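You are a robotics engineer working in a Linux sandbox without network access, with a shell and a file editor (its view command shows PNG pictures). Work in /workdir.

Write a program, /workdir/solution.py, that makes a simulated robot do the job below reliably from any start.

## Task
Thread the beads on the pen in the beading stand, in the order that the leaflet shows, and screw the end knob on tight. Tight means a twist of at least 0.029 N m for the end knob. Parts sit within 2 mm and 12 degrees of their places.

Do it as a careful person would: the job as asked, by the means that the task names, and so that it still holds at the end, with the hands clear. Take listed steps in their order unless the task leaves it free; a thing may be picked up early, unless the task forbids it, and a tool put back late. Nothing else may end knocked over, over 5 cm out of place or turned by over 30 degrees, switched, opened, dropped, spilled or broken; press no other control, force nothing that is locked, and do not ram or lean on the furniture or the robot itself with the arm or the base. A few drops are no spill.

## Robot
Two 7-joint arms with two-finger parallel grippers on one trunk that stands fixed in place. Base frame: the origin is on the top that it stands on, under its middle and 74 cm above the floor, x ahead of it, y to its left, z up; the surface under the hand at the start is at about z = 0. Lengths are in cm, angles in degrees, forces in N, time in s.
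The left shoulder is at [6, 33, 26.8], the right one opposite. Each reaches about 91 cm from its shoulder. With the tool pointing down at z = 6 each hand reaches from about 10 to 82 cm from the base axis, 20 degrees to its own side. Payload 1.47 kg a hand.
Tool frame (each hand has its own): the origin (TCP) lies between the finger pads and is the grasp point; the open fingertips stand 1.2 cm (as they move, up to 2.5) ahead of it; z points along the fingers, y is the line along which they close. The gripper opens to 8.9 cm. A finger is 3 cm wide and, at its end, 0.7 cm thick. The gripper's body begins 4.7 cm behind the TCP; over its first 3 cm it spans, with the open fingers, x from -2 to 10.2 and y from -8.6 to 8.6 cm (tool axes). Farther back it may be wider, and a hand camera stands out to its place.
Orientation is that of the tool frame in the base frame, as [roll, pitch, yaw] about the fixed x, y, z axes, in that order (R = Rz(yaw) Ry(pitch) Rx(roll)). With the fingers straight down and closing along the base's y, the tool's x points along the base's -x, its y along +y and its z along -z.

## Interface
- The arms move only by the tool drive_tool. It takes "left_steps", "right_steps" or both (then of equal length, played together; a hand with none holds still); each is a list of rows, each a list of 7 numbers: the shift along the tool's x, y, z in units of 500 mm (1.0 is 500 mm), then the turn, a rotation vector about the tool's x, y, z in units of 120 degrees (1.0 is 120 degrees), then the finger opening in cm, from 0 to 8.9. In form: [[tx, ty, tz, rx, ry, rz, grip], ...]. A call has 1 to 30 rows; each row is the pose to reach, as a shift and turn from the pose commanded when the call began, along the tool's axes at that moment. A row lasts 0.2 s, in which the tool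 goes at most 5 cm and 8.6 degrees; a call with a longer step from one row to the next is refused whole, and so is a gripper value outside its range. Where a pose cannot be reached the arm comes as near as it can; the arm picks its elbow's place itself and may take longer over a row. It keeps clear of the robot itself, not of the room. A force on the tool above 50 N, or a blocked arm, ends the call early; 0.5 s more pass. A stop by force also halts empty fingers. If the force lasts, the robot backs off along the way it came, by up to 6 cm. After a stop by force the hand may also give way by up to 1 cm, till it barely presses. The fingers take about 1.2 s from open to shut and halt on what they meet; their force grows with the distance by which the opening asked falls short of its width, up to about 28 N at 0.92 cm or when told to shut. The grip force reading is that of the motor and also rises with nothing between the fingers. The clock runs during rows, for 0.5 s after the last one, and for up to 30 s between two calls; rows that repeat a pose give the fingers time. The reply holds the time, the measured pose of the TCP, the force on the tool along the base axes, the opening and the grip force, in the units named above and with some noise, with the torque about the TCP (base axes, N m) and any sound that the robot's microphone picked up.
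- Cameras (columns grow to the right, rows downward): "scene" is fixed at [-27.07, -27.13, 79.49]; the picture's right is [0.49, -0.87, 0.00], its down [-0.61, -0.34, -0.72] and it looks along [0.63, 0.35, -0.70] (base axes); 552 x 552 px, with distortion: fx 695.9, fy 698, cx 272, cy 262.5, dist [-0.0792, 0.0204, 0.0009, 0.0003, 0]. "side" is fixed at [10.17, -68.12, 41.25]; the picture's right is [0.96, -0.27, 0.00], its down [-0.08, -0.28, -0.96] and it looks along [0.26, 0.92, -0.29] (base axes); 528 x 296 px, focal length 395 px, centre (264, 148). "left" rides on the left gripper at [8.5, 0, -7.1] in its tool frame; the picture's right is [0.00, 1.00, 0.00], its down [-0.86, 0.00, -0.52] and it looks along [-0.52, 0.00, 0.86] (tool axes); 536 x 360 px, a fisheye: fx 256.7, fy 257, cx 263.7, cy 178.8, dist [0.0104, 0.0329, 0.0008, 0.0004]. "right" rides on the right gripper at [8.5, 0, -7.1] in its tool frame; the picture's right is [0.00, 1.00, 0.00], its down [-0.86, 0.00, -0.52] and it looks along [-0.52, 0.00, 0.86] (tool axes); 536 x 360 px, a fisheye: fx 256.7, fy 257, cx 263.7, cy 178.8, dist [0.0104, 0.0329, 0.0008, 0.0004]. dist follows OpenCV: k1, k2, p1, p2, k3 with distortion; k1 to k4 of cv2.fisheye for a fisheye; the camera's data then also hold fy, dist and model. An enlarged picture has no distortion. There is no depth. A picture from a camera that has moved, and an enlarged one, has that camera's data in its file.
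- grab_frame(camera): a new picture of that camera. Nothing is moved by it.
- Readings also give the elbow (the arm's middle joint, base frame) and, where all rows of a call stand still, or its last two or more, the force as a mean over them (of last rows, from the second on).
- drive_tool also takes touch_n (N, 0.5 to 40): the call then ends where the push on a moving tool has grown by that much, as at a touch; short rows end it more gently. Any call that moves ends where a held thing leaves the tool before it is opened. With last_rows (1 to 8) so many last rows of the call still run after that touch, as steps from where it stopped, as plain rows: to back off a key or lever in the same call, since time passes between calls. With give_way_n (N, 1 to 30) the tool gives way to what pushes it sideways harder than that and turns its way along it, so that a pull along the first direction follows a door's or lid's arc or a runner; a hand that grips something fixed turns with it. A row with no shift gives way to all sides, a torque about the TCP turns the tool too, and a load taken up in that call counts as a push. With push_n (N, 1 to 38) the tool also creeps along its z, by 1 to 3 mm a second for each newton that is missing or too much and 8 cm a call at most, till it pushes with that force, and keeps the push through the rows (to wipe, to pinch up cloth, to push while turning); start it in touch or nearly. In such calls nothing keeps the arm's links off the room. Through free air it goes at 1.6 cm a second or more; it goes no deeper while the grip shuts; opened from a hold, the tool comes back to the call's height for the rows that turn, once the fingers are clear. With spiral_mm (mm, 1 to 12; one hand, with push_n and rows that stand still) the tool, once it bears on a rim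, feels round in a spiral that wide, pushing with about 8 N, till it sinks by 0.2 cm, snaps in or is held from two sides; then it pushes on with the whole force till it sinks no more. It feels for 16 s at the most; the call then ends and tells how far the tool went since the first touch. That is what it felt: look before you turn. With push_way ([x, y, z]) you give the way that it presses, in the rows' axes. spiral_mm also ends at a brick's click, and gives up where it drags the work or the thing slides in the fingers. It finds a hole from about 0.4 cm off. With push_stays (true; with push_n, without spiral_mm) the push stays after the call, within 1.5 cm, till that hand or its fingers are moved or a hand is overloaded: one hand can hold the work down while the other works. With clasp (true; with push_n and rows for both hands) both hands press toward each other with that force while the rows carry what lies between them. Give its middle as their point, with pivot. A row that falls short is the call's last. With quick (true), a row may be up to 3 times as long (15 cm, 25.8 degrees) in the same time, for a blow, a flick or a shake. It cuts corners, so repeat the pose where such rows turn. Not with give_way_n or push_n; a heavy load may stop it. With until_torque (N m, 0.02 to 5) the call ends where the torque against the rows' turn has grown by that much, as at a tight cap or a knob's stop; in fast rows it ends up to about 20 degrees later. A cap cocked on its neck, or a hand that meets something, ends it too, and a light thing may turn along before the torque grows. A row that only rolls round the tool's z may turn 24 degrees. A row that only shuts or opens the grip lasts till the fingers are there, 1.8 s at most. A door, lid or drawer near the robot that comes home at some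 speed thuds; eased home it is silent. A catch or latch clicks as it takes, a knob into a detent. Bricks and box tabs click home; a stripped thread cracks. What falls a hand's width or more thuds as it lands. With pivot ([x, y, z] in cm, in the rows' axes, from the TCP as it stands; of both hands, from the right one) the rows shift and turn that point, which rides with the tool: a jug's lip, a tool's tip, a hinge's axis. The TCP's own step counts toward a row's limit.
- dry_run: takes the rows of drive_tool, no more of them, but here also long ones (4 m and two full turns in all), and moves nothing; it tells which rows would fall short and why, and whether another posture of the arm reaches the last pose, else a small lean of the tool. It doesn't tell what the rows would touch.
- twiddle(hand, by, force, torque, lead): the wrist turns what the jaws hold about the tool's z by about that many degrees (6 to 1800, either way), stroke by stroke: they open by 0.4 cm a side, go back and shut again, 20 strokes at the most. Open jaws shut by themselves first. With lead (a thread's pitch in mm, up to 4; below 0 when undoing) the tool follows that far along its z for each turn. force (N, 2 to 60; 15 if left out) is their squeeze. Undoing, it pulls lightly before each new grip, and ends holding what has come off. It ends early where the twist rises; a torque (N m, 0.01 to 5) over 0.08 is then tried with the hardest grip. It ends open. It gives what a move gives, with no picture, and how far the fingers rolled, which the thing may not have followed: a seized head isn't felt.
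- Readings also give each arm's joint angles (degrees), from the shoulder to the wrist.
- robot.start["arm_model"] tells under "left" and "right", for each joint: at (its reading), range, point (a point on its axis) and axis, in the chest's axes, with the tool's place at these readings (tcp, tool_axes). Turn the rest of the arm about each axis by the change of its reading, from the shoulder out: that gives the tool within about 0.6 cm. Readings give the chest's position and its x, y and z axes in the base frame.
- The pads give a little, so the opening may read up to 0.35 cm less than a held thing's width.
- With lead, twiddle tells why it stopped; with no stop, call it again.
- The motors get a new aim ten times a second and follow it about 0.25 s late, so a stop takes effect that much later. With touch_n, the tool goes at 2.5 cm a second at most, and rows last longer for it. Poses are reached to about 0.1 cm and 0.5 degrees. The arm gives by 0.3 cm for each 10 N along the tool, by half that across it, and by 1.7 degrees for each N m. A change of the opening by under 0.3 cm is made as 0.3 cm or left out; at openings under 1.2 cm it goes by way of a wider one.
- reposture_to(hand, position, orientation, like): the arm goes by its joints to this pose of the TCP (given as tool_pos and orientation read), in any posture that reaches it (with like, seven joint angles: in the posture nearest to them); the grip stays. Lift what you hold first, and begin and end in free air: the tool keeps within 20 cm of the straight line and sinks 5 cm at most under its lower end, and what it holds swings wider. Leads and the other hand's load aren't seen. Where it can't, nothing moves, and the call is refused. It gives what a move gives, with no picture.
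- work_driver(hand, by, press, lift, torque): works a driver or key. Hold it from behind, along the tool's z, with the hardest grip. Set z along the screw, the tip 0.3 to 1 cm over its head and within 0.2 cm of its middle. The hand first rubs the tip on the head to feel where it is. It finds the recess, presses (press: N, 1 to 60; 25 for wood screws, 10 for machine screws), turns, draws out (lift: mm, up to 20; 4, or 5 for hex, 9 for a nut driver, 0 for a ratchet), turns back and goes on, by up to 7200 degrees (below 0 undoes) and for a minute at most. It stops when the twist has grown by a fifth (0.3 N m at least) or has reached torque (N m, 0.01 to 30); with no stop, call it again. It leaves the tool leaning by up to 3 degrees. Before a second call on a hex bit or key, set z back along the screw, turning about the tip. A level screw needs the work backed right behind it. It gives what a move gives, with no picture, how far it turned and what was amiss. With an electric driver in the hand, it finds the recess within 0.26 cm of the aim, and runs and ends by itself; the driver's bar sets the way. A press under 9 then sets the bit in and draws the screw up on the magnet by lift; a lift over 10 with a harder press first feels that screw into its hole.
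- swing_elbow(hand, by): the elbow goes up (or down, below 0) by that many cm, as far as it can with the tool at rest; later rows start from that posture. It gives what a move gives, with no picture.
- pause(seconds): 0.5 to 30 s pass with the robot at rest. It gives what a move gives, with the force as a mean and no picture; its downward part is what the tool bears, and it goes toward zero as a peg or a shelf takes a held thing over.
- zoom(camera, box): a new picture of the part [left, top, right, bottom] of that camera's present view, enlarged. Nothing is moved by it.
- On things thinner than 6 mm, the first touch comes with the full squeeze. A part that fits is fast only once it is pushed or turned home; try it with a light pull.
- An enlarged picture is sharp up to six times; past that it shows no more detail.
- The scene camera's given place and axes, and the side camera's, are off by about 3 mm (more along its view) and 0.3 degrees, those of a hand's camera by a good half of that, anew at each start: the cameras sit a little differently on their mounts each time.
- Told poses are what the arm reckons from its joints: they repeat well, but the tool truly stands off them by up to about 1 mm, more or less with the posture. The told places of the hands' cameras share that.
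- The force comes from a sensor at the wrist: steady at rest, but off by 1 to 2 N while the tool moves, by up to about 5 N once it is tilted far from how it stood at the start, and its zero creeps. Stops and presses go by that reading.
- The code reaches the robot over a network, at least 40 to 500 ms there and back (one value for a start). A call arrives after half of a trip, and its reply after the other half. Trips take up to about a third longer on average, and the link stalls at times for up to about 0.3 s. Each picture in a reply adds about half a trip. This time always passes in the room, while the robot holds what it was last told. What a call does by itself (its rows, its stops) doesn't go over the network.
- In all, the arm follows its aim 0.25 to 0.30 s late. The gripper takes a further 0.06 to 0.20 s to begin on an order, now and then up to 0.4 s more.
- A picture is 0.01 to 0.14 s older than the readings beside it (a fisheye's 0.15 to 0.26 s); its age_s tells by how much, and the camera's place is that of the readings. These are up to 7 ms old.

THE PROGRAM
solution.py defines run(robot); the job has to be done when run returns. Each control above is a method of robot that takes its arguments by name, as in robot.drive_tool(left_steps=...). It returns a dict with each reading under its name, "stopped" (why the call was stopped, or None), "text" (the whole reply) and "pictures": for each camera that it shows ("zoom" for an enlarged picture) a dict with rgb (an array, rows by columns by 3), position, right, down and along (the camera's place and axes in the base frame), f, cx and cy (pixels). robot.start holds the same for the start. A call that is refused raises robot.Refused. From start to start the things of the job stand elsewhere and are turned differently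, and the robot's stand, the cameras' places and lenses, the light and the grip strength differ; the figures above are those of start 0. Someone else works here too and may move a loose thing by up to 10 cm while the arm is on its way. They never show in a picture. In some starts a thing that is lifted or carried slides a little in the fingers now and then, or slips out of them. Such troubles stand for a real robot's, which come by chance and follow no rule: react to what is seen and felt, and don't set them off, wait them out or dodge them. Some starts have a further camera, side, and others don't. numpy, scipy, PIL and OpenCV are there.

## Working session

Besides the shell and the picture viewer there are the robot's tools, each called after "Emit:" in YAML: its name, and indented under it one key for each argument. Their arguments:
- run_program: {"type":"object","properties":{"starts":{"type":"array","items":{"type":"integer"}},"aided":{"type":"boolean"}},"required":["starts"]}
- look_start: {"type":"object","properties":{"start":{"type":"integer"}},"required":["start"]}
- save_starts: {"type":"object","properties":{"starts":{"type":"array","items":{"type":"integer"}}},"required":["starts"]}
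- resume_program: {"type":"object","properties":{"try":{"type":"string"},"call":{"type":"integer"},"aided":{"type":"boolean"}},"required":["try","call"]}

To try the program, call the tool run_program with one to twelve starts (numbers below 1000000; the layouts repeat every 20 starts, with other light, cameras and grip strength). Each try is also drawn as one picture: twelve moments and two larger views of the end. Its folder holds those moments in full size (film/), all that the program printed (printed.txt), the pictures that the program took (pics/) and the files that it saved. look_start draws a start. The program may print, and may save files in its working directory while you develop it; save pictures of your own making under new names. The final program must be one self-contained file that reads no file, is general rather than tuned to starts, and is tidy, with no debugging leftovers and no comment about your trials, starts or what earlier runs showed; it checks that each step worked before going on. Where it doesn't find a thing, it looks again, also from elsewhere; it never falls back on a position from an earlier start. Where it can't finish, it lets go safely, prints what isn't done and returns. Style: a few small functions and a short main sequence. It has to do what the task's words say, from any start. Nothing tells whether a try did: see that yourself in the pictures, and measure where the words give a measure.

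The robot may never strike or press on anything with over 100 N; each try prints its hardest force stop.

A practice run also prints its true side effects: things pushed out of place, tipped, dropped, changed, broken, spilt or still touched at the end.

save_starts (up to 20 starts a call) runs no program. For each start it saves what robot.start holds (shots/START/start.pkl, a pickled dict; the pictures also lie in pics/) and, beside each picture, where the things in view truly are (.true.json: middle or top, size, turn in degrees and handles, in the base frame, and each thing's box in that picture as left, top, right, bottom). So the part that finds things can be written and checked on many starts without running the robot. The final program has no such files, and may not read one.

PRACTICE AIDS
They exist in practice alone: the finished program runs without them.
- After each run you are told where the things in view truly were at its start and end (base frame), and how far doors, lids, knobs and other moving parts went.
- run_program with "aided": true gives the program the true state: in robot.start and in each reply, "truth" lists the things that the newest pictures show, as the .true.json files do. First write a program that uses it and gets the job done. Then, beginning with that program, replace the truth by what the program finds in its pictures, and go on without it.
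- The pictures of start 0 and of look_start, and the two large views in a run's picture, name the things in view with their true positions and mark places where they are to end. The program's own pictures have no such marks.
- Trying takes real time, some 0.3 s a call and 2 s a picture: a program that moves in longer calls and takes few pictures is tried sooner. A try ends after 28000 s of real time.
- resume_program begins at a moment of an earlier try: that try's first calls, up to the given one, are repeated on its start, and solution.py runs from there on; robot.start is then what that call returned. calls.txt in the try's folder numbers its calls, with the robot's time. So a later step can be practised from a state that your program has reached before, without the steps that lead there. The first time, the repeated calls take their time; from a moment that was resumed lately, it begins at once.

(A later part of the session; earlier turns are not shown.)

View /workdir/v/scenes0.png

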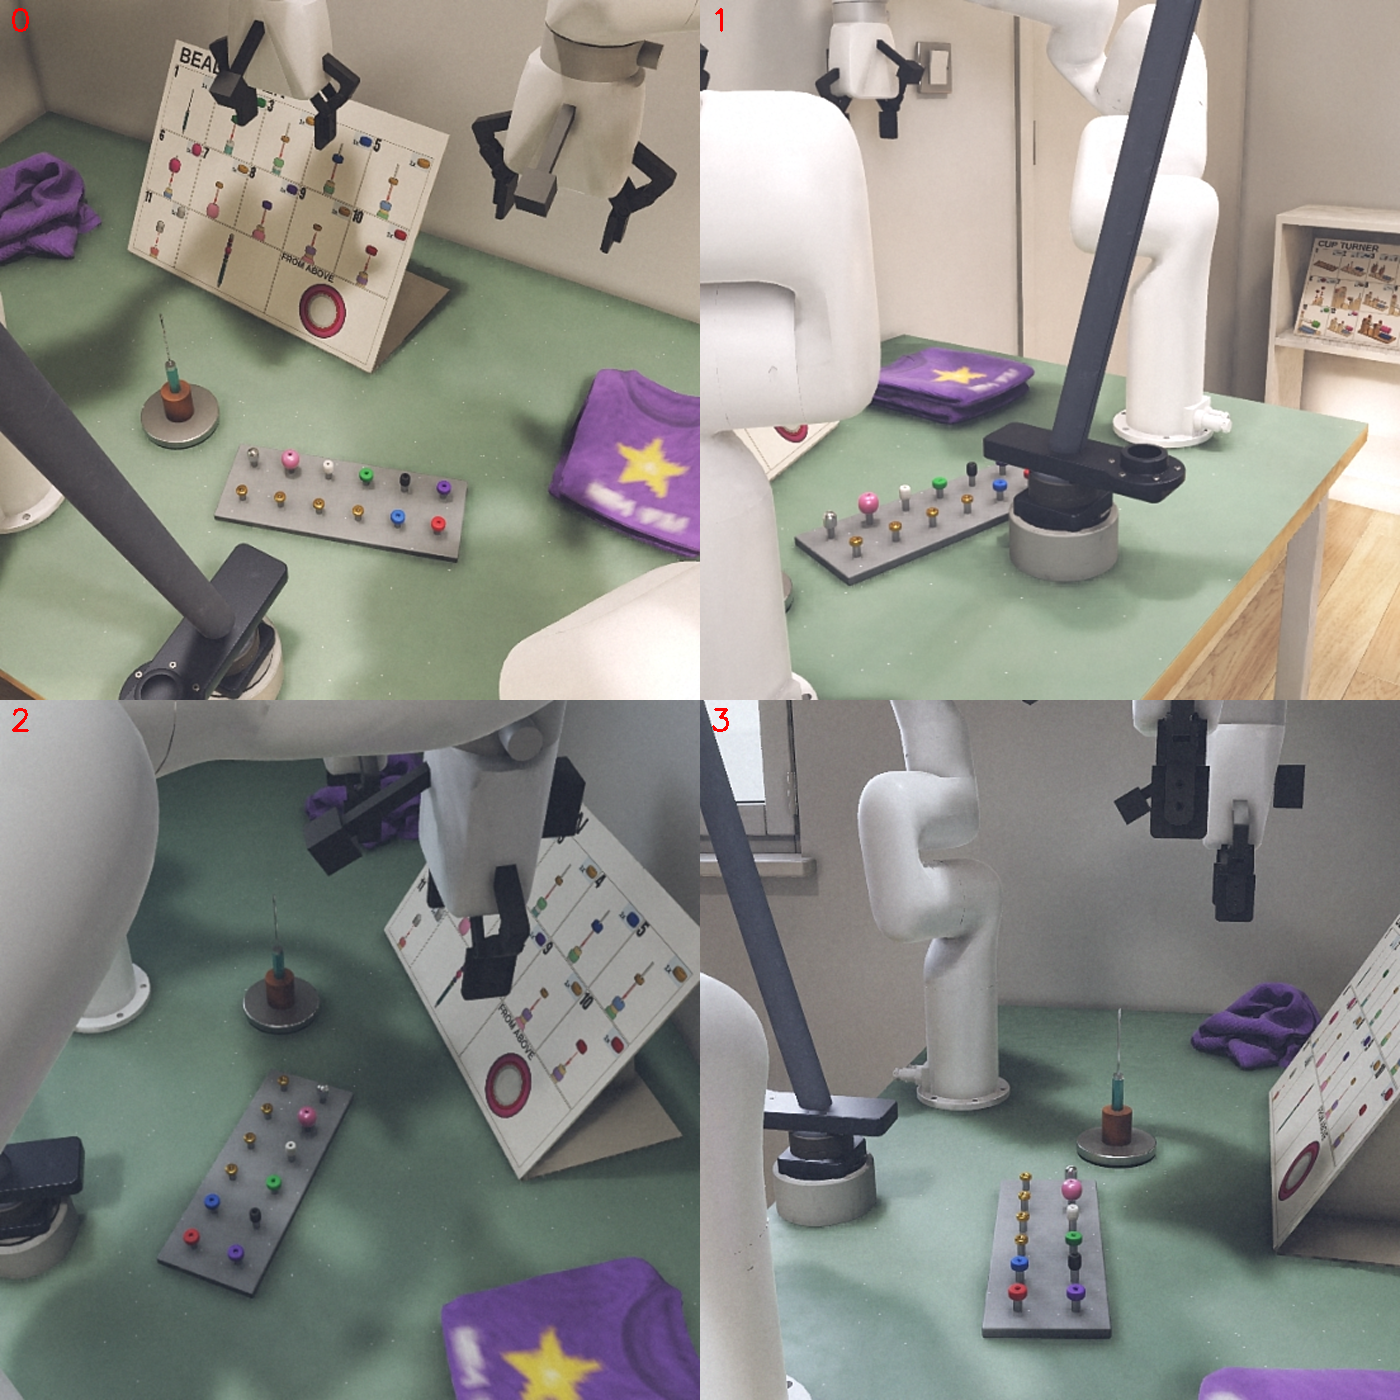

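View /workdir/v/scenes4.png

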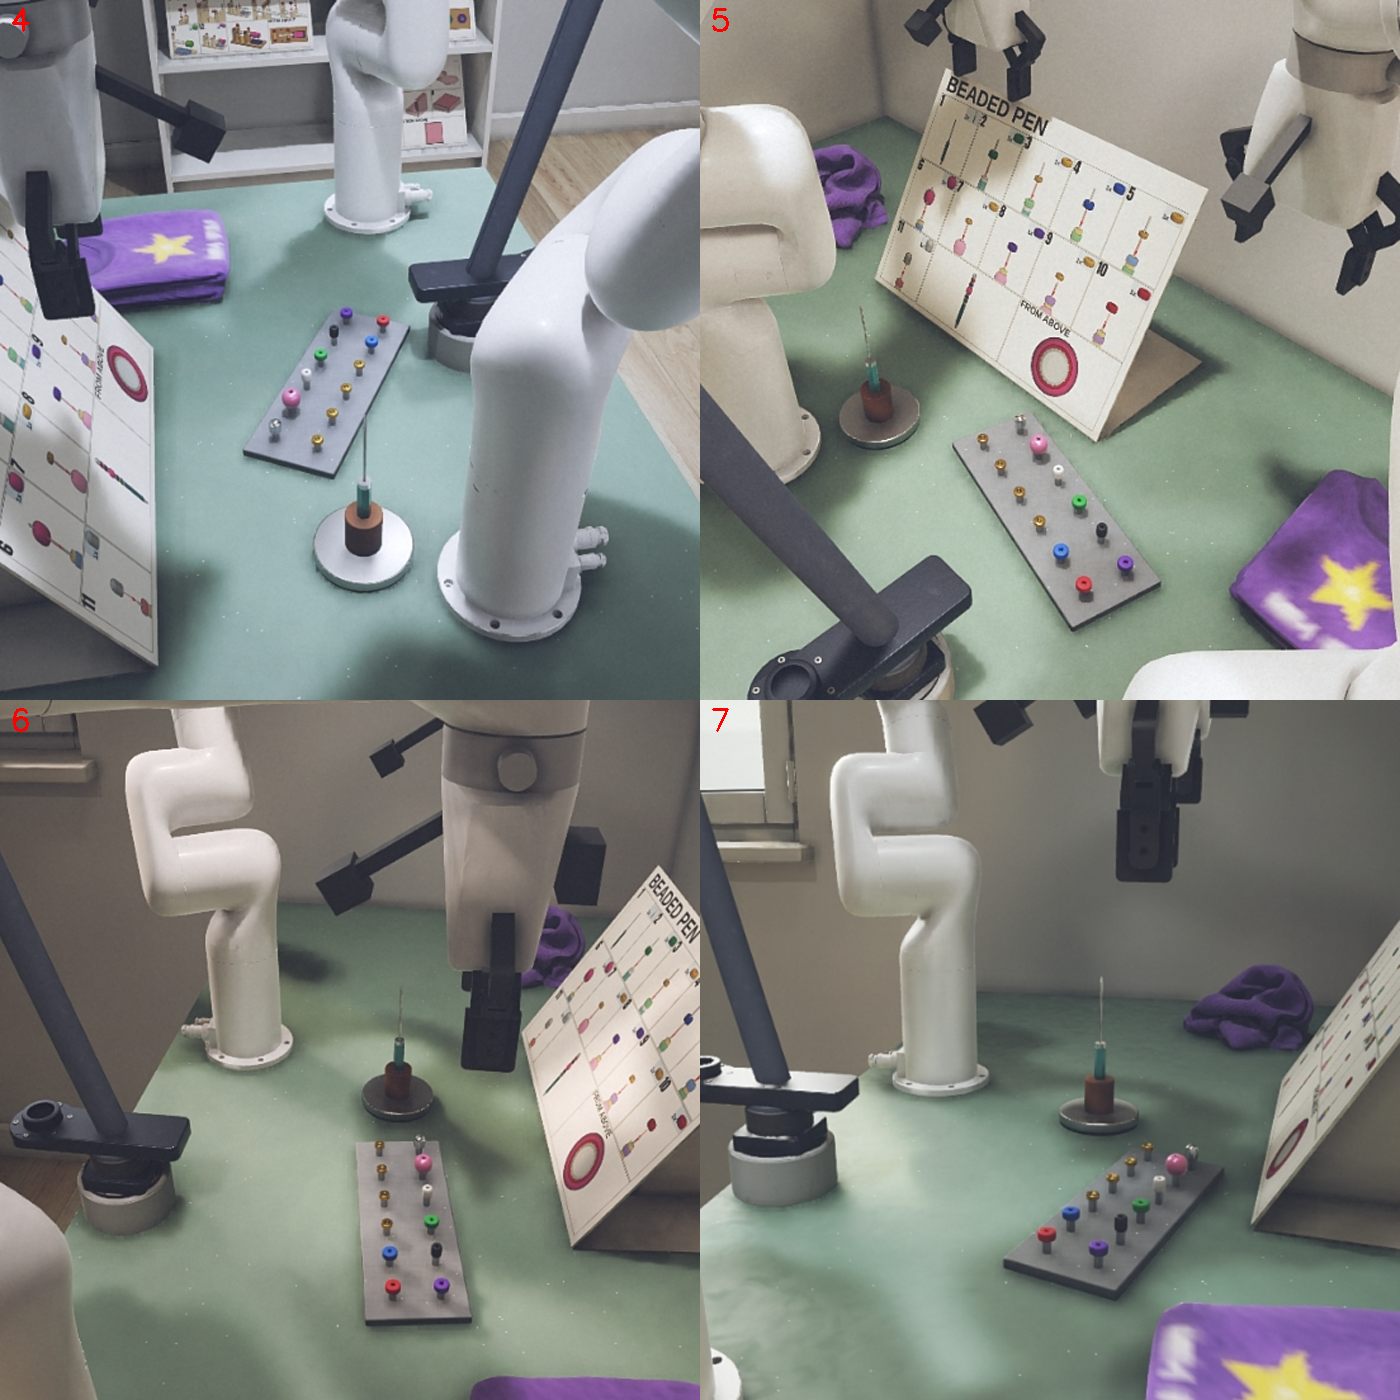

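View /workdir/v/scenes8.png

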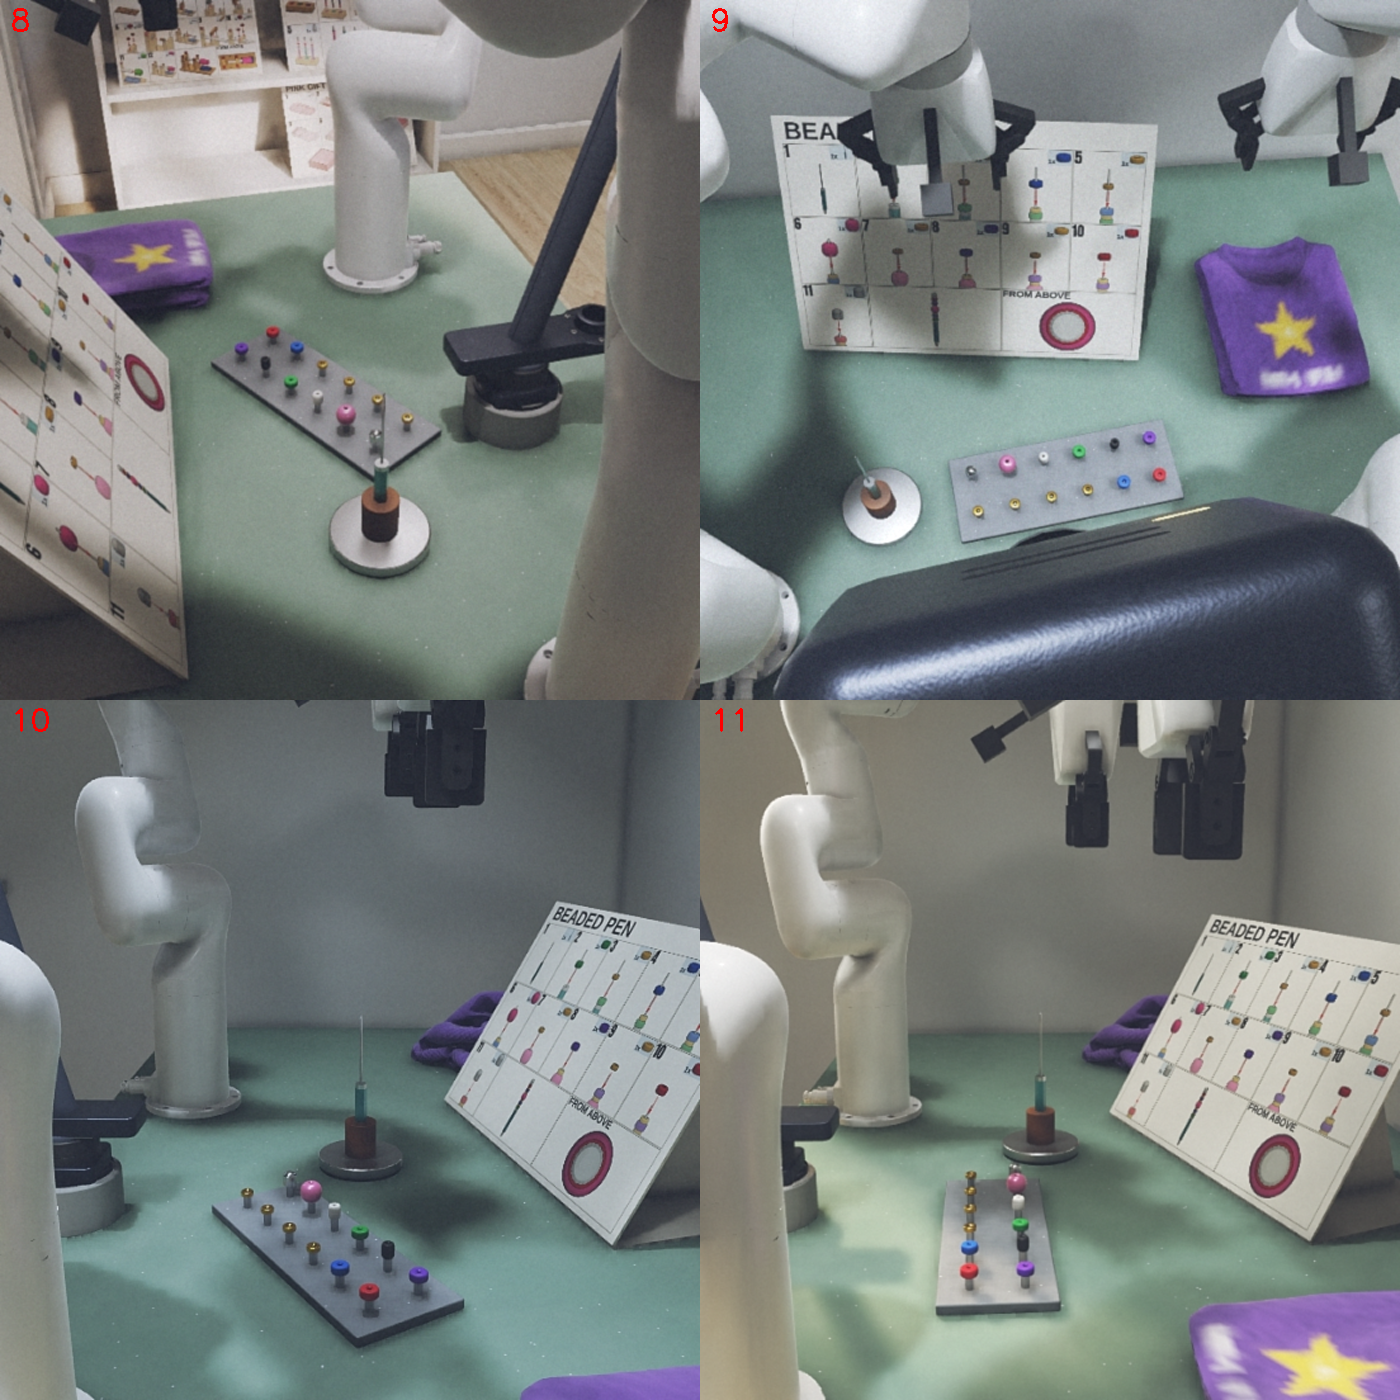

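View /workdir/v/scenes12.png

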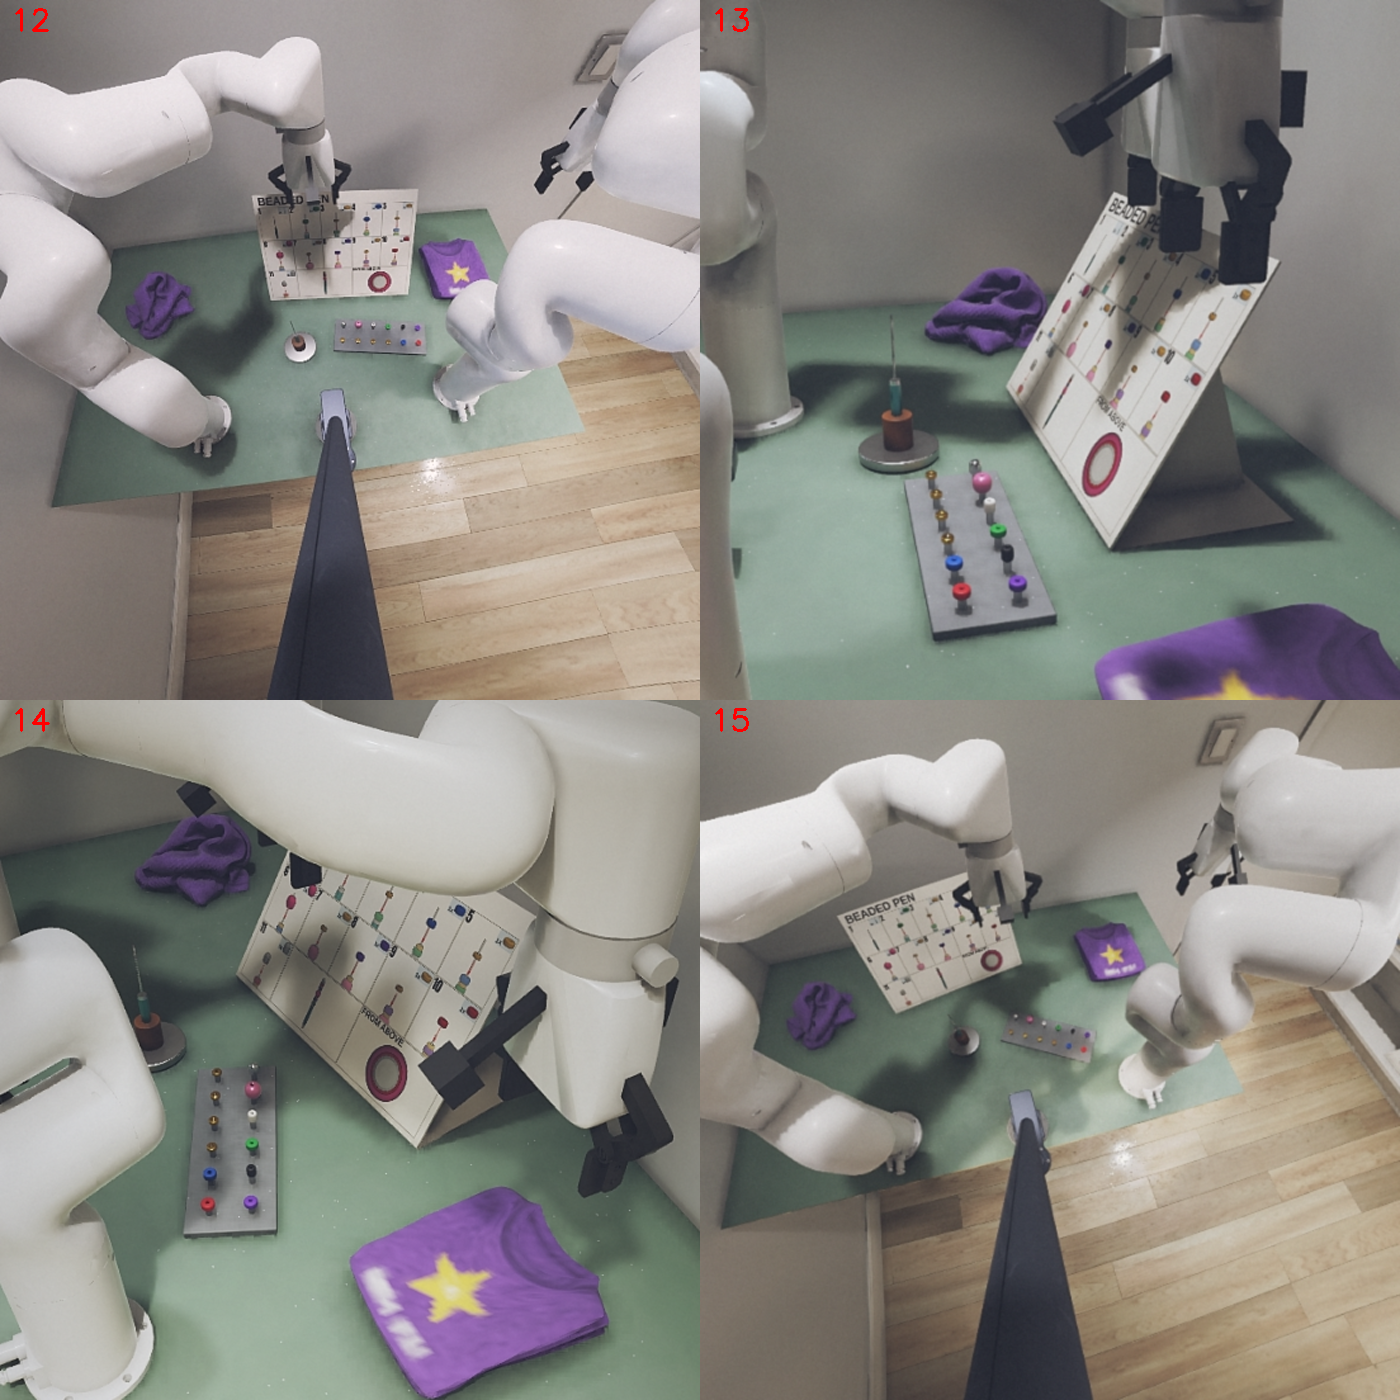

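View /workdir/v/scenes16.png

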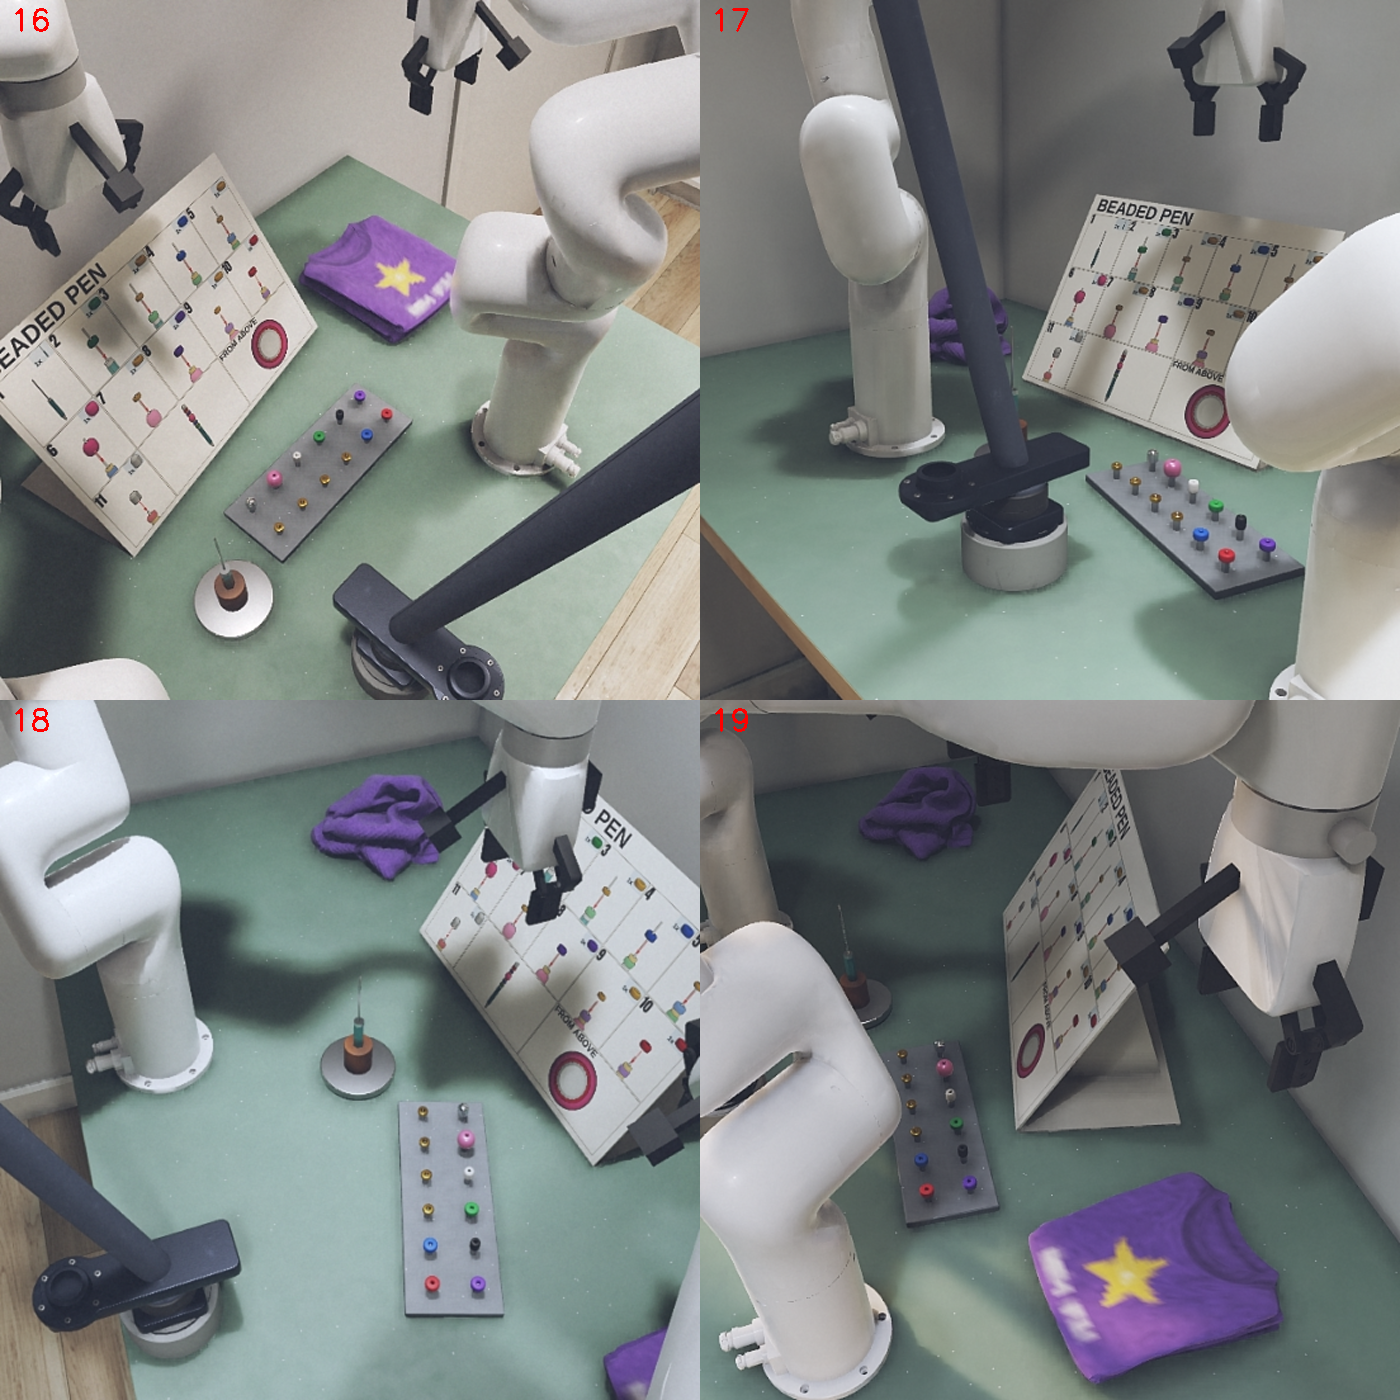

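```bash
cd /workdir; cat > tr.py <<'E'
import json,glob
def truth(i):
    out=[]
    for f in glob.glob(f'shots/{i}/pics/*.true.json'):
        for t in json.load(open(f))['things']:
            if not any(o['name']==t['name'] and o['centre']==t['centre'] for o in out): out.append(t)
    return out
if __name__=='__main__':
  for i in range(20):
    T=truth(i)
    print('---',i)
    s=''
    for t in T:
        if 'bead' in t['name'].split()[-1] or 'knob' in t['name']:
            s+=f"{t['name'][:-5]}{t['size'][0]}x{t['size'][2]} "
        elif t['name'].startswith('bead'): print(' ',t['name'],t['centre'],t['size'],t['yaw'])
        else: print('   o',t['name'],t['centre'],t['size'])
    B=[t for t in T if t['name'].endswith('bead') or 'knob' in t['name']]
    import numpy as np
    print('  ',np.mean([b['centre'] for b in B],0).round(1),B[0]['yaw'],B[0]['foot_top_z'][0],s)
E
python tr.py
```

```text
--- 0
  beadable pen [23.0, 22.5, 9.2] [1.1, 1.3, 15.6] -90.0
  beading leaflet [51.8, 26.1, 13.3] [42.0, 19.3, 26.5] -96.0
   o folded purple t-shirt [43.0, -28.0, 3.1] [18.9, 22.9, 2.1]
  beading stand [23.0, 22.5, 2.6] [9.2, 9.2, 5.2] -90.0
   o folded purple t-shirt [44.0, -27.5, 1.0] [18.9, 22.9, 2.1]
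   [21.8 -0.1  2.7] 107.0 2.2 disc1.5x0.8 spacer1.2x0.5 disc1.5x0.8 spacer1.2x0.5 glitter ball2.1x1.8 spacer1.2x0.5 disc1.5x0.8 spacer1.2x0.5 disc1.5x0.8 end1.3x1.4 barrel1.1x1.3 
--- 1
  beadable pen [18.0, 22.5, 9.2] [1.1, 1.3, 15.6] -90.0
  beading leaflet [42.7, 11.2, 13.3] [42.0, 19.3, 26.5] -69.0
   o folded purple t-shirt [38.0, -28.0, 3.1] [18.9, 22.9, 2.1]
   o folded purple t-shirt [39.0, -27.6, 1.0] [18.9, 22.9, 2.1]
  beading stand [18.0, 22.5, 2.6] [9.2, 9.2, 5.2] -90.0
   [14.   1.9  2.7] 76.0 2.2 disc1.5x0.8 spacer1.2x0.5 disc1.5x0.8 spacer1.2x0.5 glitter ball2.1x1.8 spacer1.2x0.5 disc1.5x0.8 spacer1.2x0.5 disc1.5x0.8 end1.3x1.4 barrel1.1x1.3 
--- 2
  beadable pen [28.0, 27.5, 9.2] [1.1, 1.3, 15.6] -90.0
  beading leaflet [55.5, 20.4, 13.3] [42.0, 19.3, 26.5] -82.0
  beading stand [28.0, 27.5, 2.6] [9.2, 9.2, 5.2] -90.0
  bead board [23.4, 3.4, 1.3] [26.0, 10.0, 2.6] -120.0
   [23.4  3.4  2.7] 60.0 2.2 disc1.5x0.8 spacer1.2x0.5 disc1.5x0.8 spacer1.2x0.5 glitter ball2.1x1.8 spacer1.2x0.5 disc1.5x0.8 spacer1.2x0.5 disc1.5x0.8 end1.3x1.4 barrel1.1x1.3 barrel1.1x1.3 
--- 3
  beadable pen [28.0, 17.5, 9.2] [1.1, 1.3, 15.6] -90.0
  beading leaflet [55.1, 17.2, 13.3] [42.0, 19.3, 26.5] -94.0
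  beading stand [28.0, 17.5, 2.6] [9.2, 9.2, 5.2] -90.0
  bead board [23.7, -5.7, 1.3] [26.0, 10.0, 2.6] -81.0
   [23.6 -5.7  2.7] 99.0 2.2 disc1.5x0.8 spacer1.2x0.5 disc1.5x0.8 spacer1.2x0.5 glitter ball2.1x1.8 spacer1.2x0.5 disc1.5x0.8 spacer1.2x0.5 disc1.5x0.8 end1.3x1.4 barrel1.1x1.3 barrel1.1x1.3 
--- 4
  beadable pen [18.0, 27.5, 9.2] [1.1, 1.3, 15.6] -90.0
  beading leaflet [46.4, 15.6, 13.3] [42.0, 19.3, 26.5] -90.0
  beading stand [18.0, 27.5, 2.6] [9.2, 9.2, 5.2] -90.0
   o folded purple t-shirt [38.0, -23.0, 3.1] [18.9, 22.9, 2.1]
   o folded purple t-shirt [39.0, -22.6, 1.0] [18.9, 22.9, 2.1]
   [17.2  5.3  2.7] 60.0 2.2 disc1.5x0.8 spacer1.2x0.5 disc1.5x0.8 spacer1.2x0.5 glitter ball2.1x1.8 spacer1.2x0.5 disc1.5x0.8 spacer1.2x0.5 disc1.5x0.8 end1.3x1.4 barrel1.1x1.3 
--- 5
  beadable pen [18.0, 27.5, 9.2] [1.1, 1.3, 15.6] -90.0
  beading leaflet [42.7, 28.9, 13.3] [42.0, 19.3, 26.5] -90.0
   o folded purple t-shirt [38.0, -23.0, 3.1] [18.9, 22.9, 2.1]
   o folded purple t-shirt [39.0, -22.6, 1.0] [18.9, 22.9, 2.1]
   [23.   4.8  2.7] 76.0 2.2 disc1.5x0.8 spacer1.2x0.5 disc1.5x0.8 spacer1.2x0.5 glitter ball2.1x1.8 spacer1.2x0.5 disc1.5x0.8 spacer1.2x0.5 disc1.5x0.8 end1.3x1.4 barrel1.1x1.3 barrel1.1x1.3 
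--- 6
  beadable pen [28.0, 22.5, 9.2] [1.1, 1.3, 15.6] -90.0
  beading leaflet [55.9, 20.3, 13.3] [42.0, 19.3, 26.5] -86.0
  beading stand [28.0, 22.5, 2.6] [9.2, 9.2, 5.2] -90.0
   o folded purple t-shirt [48.0, -28.0, 3.1] [18.9, 22.9, 2.1]
   [30.6  0.4  2.7] 99.0 2.2 disc1.5x0.8 spacer1.2x0.5 disc1.5x0.8 spacer1.2x0.5 glitter ball2.1x1.8 spacer1.2x0.5 disc1.5x0.8 spacer1.2x0.5 disc1.5x0.8 end1.3x1.4 barrel1.1x1.3 barrel1.1x1.3 
--- 7
  beadable pen [28.0, 22.5, 9.2] [1.1, 1.3, 15.6] -90.0
   o folded purple t-shirt [48.0, -28.0, 3.1] [18.9, 22.9, 2.1]
  beading leaflet [56.6, 17.9, 13.3] [42.0, 19.3, 26.5] -98.0
   o folded purple t-shirt [49.0, -27.6, 1.0] [18.9, 22.9, 2.1]
   [33.2 -0.8  2.7] 71.0 2.2 disc1.5x0.8 spacer1.2x0.5 disc1.5x0.8 spacer1.2x0.5 glitter ball2.1x1.8 spacer1.2x0.5 disc1.5x0.8 spacer1.2x0.5 disc1.5x0.8 end1.3x1.4 barrel1.1x1.3 barrel1.1x1.3 
--- 8
  beadable pen [18.0, 12.5, 9.2] [1.1, 1.3, 15.6] -90.0
  beading leaflet [44.9, 1.6, 13.3] [42.0, 19.3, 26.5] -93.0
   o folded purple t-shirt [38.0, -38.0, 3.1] [18.9, 22.9, 2.1]
   o folded purple t-shirt [39.0, -37.5, 1.0] [18.9, 22.9, 2.1]
   [18.7 -8.   2.7] 120.0 2.2 disc1.5x0.8 spacer1.2x0.5 disc1.5x0.8 spacer1.2x0.5 glitter ball2.1x1.8 spacer1.2x0.5 disc1.5x0.8 spacer1.2x0.5 disc1.5x0.8 end1.3x1.4 barrel1.1x1.3 barrel1.1x1.3 
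--- 9
  beadable pen [18.0, 17.5, 9.2] [1.1, 1.3, 15.6] -90.0
  beading leaflet [46.3, 5.4, 13.3] [42.0, 19.3, 26.5] -97.0
   o folded purple t-shirt [38.0, -33.0, 3.1] [18.9, 22.9, 2.1]
   o folded purple t-shirt [39.0, -32.5, 1.0] [18.9, 22.9, 2.1]
   [19.5 -3.7  2.7] 97.0 2.2 disc1.5x0.8 spacer1.2x0.5 disc1.5x0.8 spacer1.2x0.5 glitter ball2.1x1.8 spacer1.2x0.5 disc1.5x0.8 spacer1.2x0.5 disc1.5x0.8 end1.3x1.4 barrel1.1x1.3 barrel1.1x1.3 
--- 10
  beadable pen [28.0, 12.5, 9.2] [1.1, 1.3, 15.6] -90.0
  beading stand [28.0, 12.5, 2.6] [9.2, 9.2, 5.2] -90.0
  beading leaflet [54.0, 15.9, 13.3] [42.0, 19.3, 26.5] -75.0
  bead board [24.7, -7.8, 1.3] [26.0, 10.0, 2.6] -58.0
   [24.7 -7.8  2.7] 122.0 2.2 disc1.5x0.8 spacer1.2x0.5 disc1.5x0.8 spacer1.2x0.5 glitter ball2.1x1.8 spacer1.2x0.5 disc1.5x0.8 spacer1.2x0.5 disc1.5x0.8 end1.3x1.4 barrel1.1x1.3 barrel1.1x1.3 
--- 11
  beadable pen [28.0, 17.5, 9.2] [1.1, 1.3, 15.6] -90.0
   o folded purple t-shirt [48.0, -32.9, 3.1] [18.9, 22.9, 2.1]
  beading leaflet [54.0, 14.4, 13.3] [42.0, 19.3, 26.5] -70.0
   o folded purple t-shirt [49.0, -32.5, 1.0] [18.9, 22.9, 2.1]
   [22.9 -6.1  2.7] 92.0 2.2 disc1.5x0.8 spacer1.2x0.5 disc1.5x0.8 spacer1.2x0.5 glitter ball2.1x1.8 spacer1.2x0.5 disc1.5x0.8 spacer1.2x0.5 disc1.5x0.8 end1.3x1.4 barrel1.1x1.3 barrel1.1x1.3 
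--- 12
  beadable pen [23.0, 7.5, 9.2] [1.1, 1.3, 15.6] -90.0
  beading leaflet [47.4, -6.3, 13.3] [42.0, 19.3, 26.5] -95.0
   o folded purple t-shirt [43.0, -43.0, 3.1] [18.9, 22.9, 2.1]
  beading stand [23.0, 7.5, 2.6] [9.2, 9.2, 5.2] -90.0
   o folded purple t-shirt [44.0, -42.5, 1.0] [18.9, 22.9, 2.1]
   [ 23.2 -14.7   2.7] 80.0 2.2 disc1.5x0.8 spacer1.2x0.5 disc1.5x0.8 spacer1.2x0.5 glitter ball2.1x1.8 spacer1.2x0.5 disc1.5x0.8 spacer1.2x0.5 disc1.5x0.8 end1.3x1.4 barrel1.1x1.3 
--- 13
  beadable pen [23.0, 17.5, 9.2] [1.1, 1.3, 15.6] -90.0
  beading leaflet [49.1, 13.5, 13.3] [42.0, 19.3, 26.5] -89.0
   o folded purple t-shirt [43.0, -33.0, 3.1] [18.9, 22.9, 2.1]
   o folded purple t-shirt [44.0, -32.5, 1.0] [18.9, 22.9, 2.1]
   [27.5 -3.3  2.7] 89.0 2.2 disc1.5x0.8 spacer1.2x0.5 disc1.5x0.8 spacer1.2x0.5 glitter ball2.1x1.8 spacer1.2x0.5 disc1.5x0.8 spacer1.2x0.5 disc1.5x0.8 end1.3x1.4 barrel1.1x1.3 barrel1.1x1.3 
--- 14
  beadable pen [23.0, 7.5, 9.2] [1.1, 1.3, 15.6] -90.0
  beading leaflet [52.1, -0.2, 13.3] [42.0, 19.3, 26.5] -79.0
   o folded purple t-shirt [43.0, -43.0, 3.1] [18.9, 22.9, 2.1]
   o folded purple t-shirt [44.0, -42.6, 1.0] [18.9, 22.9, 2.1]
  bead board [27.4, -13.4, 1.3] [26.0, 10.0, 2.6] -111.0
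   [ 27.4 -12.8   2.7] 69.0 2.2 disc1.5x0.8 spacer1.2x0.5 disc1.5x0.8 spacer1.2x0.5 glitter ball2.1x1.8 spacer1.2x0.5 disc1.5x0.8 spacer1.2x0.5 disc1.5x0.8 end1.3x1.4 barrel1.1x1.3 
--- 15
  beadable pen [28.0, 12.5, 9.2] [1.1, 1.3, 15.6] -90.0
   o folded purple t-shirt [48.0, -37.9, 3.1] [18.9, 22.9, 2.1]
   o folded purple t-shirt [49.0, -37.5, 1.0] [18.9, 22.9, 2.1]
  beading leaflet [56.1, 13.2, 13.3] [42.0, 19.3, 26.5] -78.0
  bead board [23.7, -11.4, 1.3] [26.0, 10.0, 2.6] -119.0
   [ 23.8 -10.8   2.7] 61.0 2.2 disc1.5x0.8 spacer1.2x0.5 disc1.5x0.8 spacer1.2x0.5 glitter ball2.1x1.8 spacer1.2x0.5 disc1.5x0.8 spacer1.2x0.5 disc1.5x0.8 end1.3x1.4 barrel1.1x1.3 
--- 16
  beadable pen [18.0, 7.5, 9.2] [1.1, 1.3, 15.6] -90.0
  beading leaflet [44.3, -6.6, 13.3] [42.0, 19.3, 26.5] -79.0
   o folded purple t-shirt [38.0, -43.0, 3.1] [18.9, 22.9, 2.1]
   o folded purple t-shirt [39.0, -42.6, 1.0] [18.9, 22.9, 2.1]
   [ 22.4 -12.2   2.7] 92.0 2.2 disc1.5x0.8 spacer1.2x0.5 disc1.5x0.8 spacer1.2x0.5 glitter ball2.1x1.8 spacer1.2x0.5 disc1.5x0.8 spacer1.2x0.5 disc1.5x0.8 end1.3x1.4 barrel1.1x1.3 barrel1.1x1.3 
--- 17
  beadable pen [13.0, 17.5, 9.2] [1.1, 1.3, 15.6] -90.0
  beading leaflet [42.0, 19.3, 13.3] [42.0, 19.3, 26.5] -87.0
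   o folded purple t-shirt [33.0, -33.0, 3.1] [18.9, 22.9, 2.1]
   o folded purple t-shirt [34.0, -32.6, 1.0] [18.9, 22.9, 2.1]
   [18.1 -5.1  2.7] 75.0 2.2 disc1.5x0.8 spacer1.2x0.5 disc1.5x0.8 spacer1.2x0.5 glitter ball2.1x1.8 spacer1.2x0.5 disc1.5x0.8 spacer1.2x0.5 disc1.5x0.8 end1.3x1.4 barrel1.1x1.3 barrel1.1x1.3 
--- 18
  beadable pen [28.0, 22.5, 9.2] [1.1, 1.3, 15.6] -90.0
  beading leaflet [56.0, 22.4, 13.3] [42.0, 19.3, 26.5] -85.0
   o folded purple t-shirt [48.0, -27.9, 3.1] [18.9, 22.9, 2.1]
   o folded purple t-shirt [49.0, -27.5, 1.0] [18.9, 22.9, 2.1]
   [31.   2.1  2.7] 70.0 2.2 disc1.5x0.8 spacer1.2x0.5 disc1.5x0.8 spacer1.2x0.5 glitter ball2.1x1.8 spacer1.2x0.5 disc1.5x0.8 spacer1.2x0.5 disc1.5x0.8 end1.3x1.4 barrel1.1x1.3 barrel1.1x1.3 
--- 19
  beadable pen [18.0, 12.5, 9.2] [1.1, 1.3, 15.6] -90.0
  beading leaflet [46.0, 2.8, 13.3] [42.0, 19.3, 26.5] -106.0
   o folded purple t-shirt [38.0, -38.0, 3.1] [18.9, 22.9, 2.1]
   o folded purple t-shirt [39.0, -37.5, 1.0] [18.9, 22.9, 2.1]
   [ 22.5 -11.    2.7] 84.0 2.2 disc1.5x0.8 spacer1.2x0.5 disc1.5x0.8 spacer1.2x0.5 glitter ball2.1x1.8 spacer1.2x0.5 disc1.5x0.8 spacer1.2x0.5 disc1.5x0.8 end1.3x1.4 barrel1.1x1.3 barrel1.1x1.3 
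```

```bash
cd /workdir; cat > lib.py <<'E'
import numpy as np, cv2, pickle, os
from scipy.spatial.transform import Rotation as Rot

def down(yaw, tilt=0):
    """tool pointing down, tool x (camera side) toward azimuth yaw; tilt>0 swings the camera side lower (tool z toward -x side...)"""
    R = Rot.from_euler('xyz',[180,0,yaw],degrees=True).as_matrix()
    return R @ Rot.from_euler('y',tilt,degrees=True).as_matrix()

class Arm:
    def __init__(s, robot, hand):
        s.r=robot; s.h=hand; s.last=robot.start; s.grip=min(8.9,robot.start[hand+'_opening'])
    @property
    def p(s): return np.array(s.last[s.h+'_tool_pos'])
    @property
    def R(s): return Rot.from_euler('xyz',s.last[s.h+'_orientation'],degrees=True).as_matrix()
    def rows(s,p,R,grip,step=4.0,turn=8.0,n=None):
        d=s.R.T@(np.array(p)-s.p); w=Rot.from_matrix(s.R.T@R).as_rotvec(degrees=True)
        n=n or int(max(1,np.ceil(np.linalg.norm(d)/step),np.ceil(np.linalg.norm(w)/turn)))
        return [list(d*k/n/50)+list(w*k/n/120)+[grip] for k in range(1,n+1)]
    def go(s,p,R=None,grip=None,step=4.0,turn=8.0,hold=0,**kw):
        R=s.R if R is None else R
        if grip is not None: s.grip=grip
        while True:
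            rows=s.rows(p,R,s.grip,step,turn)
            more=len(rows)>30-hold
            rows=rows[:30-hold]; rows+= [rows[-1]]*hold
            s.last=s.r.drive_tool(**{s.h+'_steps':[[float(x) for x in r] for r in rows]},**kw)
            if s.last['stopped'] or not more: break
        print(s.h,'go',np.round(p,2),'->',s.p,s.last[s.h+'_orientation'],'F',s.last[s.h+'_force'],'T',s.last[s.h+'_wrist_torque'],'op',s.last[s.h+'_opening'],s.last[s.h+'_grasp_force'],'t',s.last['time'],s.last['stopped'])
        return s.last

def project(cam,P):
    P=np.atleast_2d(P)-np.array(cam['position'])
    q=P@np.array([cam['right'],cam['down'],cam['along']]).T
    x,y=q[:,0]/q[:,2],q[:,1]/q[:,2]
    m=cam.get('model')
    if m=='fisheye':
        k=cam['dist']; r=np.hypot(q[:,0],q[:,1])+1e-12; t=np.arctan2(r,q[:,2])
        td=t*(1+k[0]*t**2+k[1]*t**4+k[2]*t**6+k[3]*t**8)
        x,y=q[:,0]/r*td,q[:,1]/r*td
    elif m=='radial':
        k=cam['dist']; r2=x*x+y*y; g=1+k[0]*r2+k[1]*r2**2+k[4]*r2**3
        x,y=x*g+2*k[2]*x*y+k[3]*(r2+2*x*x), y*g+k[2]*(r2+2*y*y)+2*k[3]*x*y
    return np.stack([cam['cx']+cam['f']*x,cam['cy']+cam.get('fy',cam['f'])*y],1)

def save(name,obj):
    pickle.dump(obj,open(name+'.pkl','wb'))
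def meta(c): return {k:(v if k!='rgb' else v.shape) for k,v in c.items()}
E
cat > solution.py <<'E'
import sys; sys.path.insert(0,'/workdir')
from lib import *
import time
def zoom_at(robot,cam,name,P,w,h=None):
    u,v=project(cam,P)[0]; h=h or w*2/3
    r=robot.zoom(camera=name,box=[int(u-w/2),int(v-h/2),int(u+w/2),int(v+h/2)])
    print(r['text']); print(meta(r['pictures']['zoom'])); return r
def run(robot):
    print(os.getcwd(), dir(robot))
    T={t['name']:t for t in robot.start['truth']}
    print(T.keys())
    L=Arm(robot,'left'); R=Arm(robot,'right')
    r=L.go([35,22,36],down(180)); print(r['text']); print(r['pictures'].keys())
    r=L.go([30,22,34],down(180,-20))
    c=robot.grab_frame(camera='left'); print(c['text']); c=c['pictures']['left']
    zoom_at(robot,c,'left',[50,26,13],330)
    r=L.go([23,22.5,26],down(180),grip=2.5)
    r=L.go([23,22.5,21.5],down(180))
    c=robot.grab_frame(camera='left')['pictures']['left']
    zoom_at(robot,c,'left',[23,22.5,16],90)
    zoom_at(robot,c,'left',[23,22.5,10],180)
    r=L.go([23,22.5,30],down(180))
    r=L.go([30,35,36],down(180))
    R.go([24,0,20],down(180),grip=2.5)
    c=robot.grab_frame(camera='right')['pictures']['right']
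    R.go([24.7,-1.2,8],down(180))
    c=robot.grab_frame(camera='right')['pictures']['right']
    for P in ([24.7,-1.2,2.6],[20.4,-2.6,2.5],[22.3,6.8,3.1],[21,10.8,2.9]):
        zoom_at(robot,c,'right',P,90)
E
```

```text
(no output)
```

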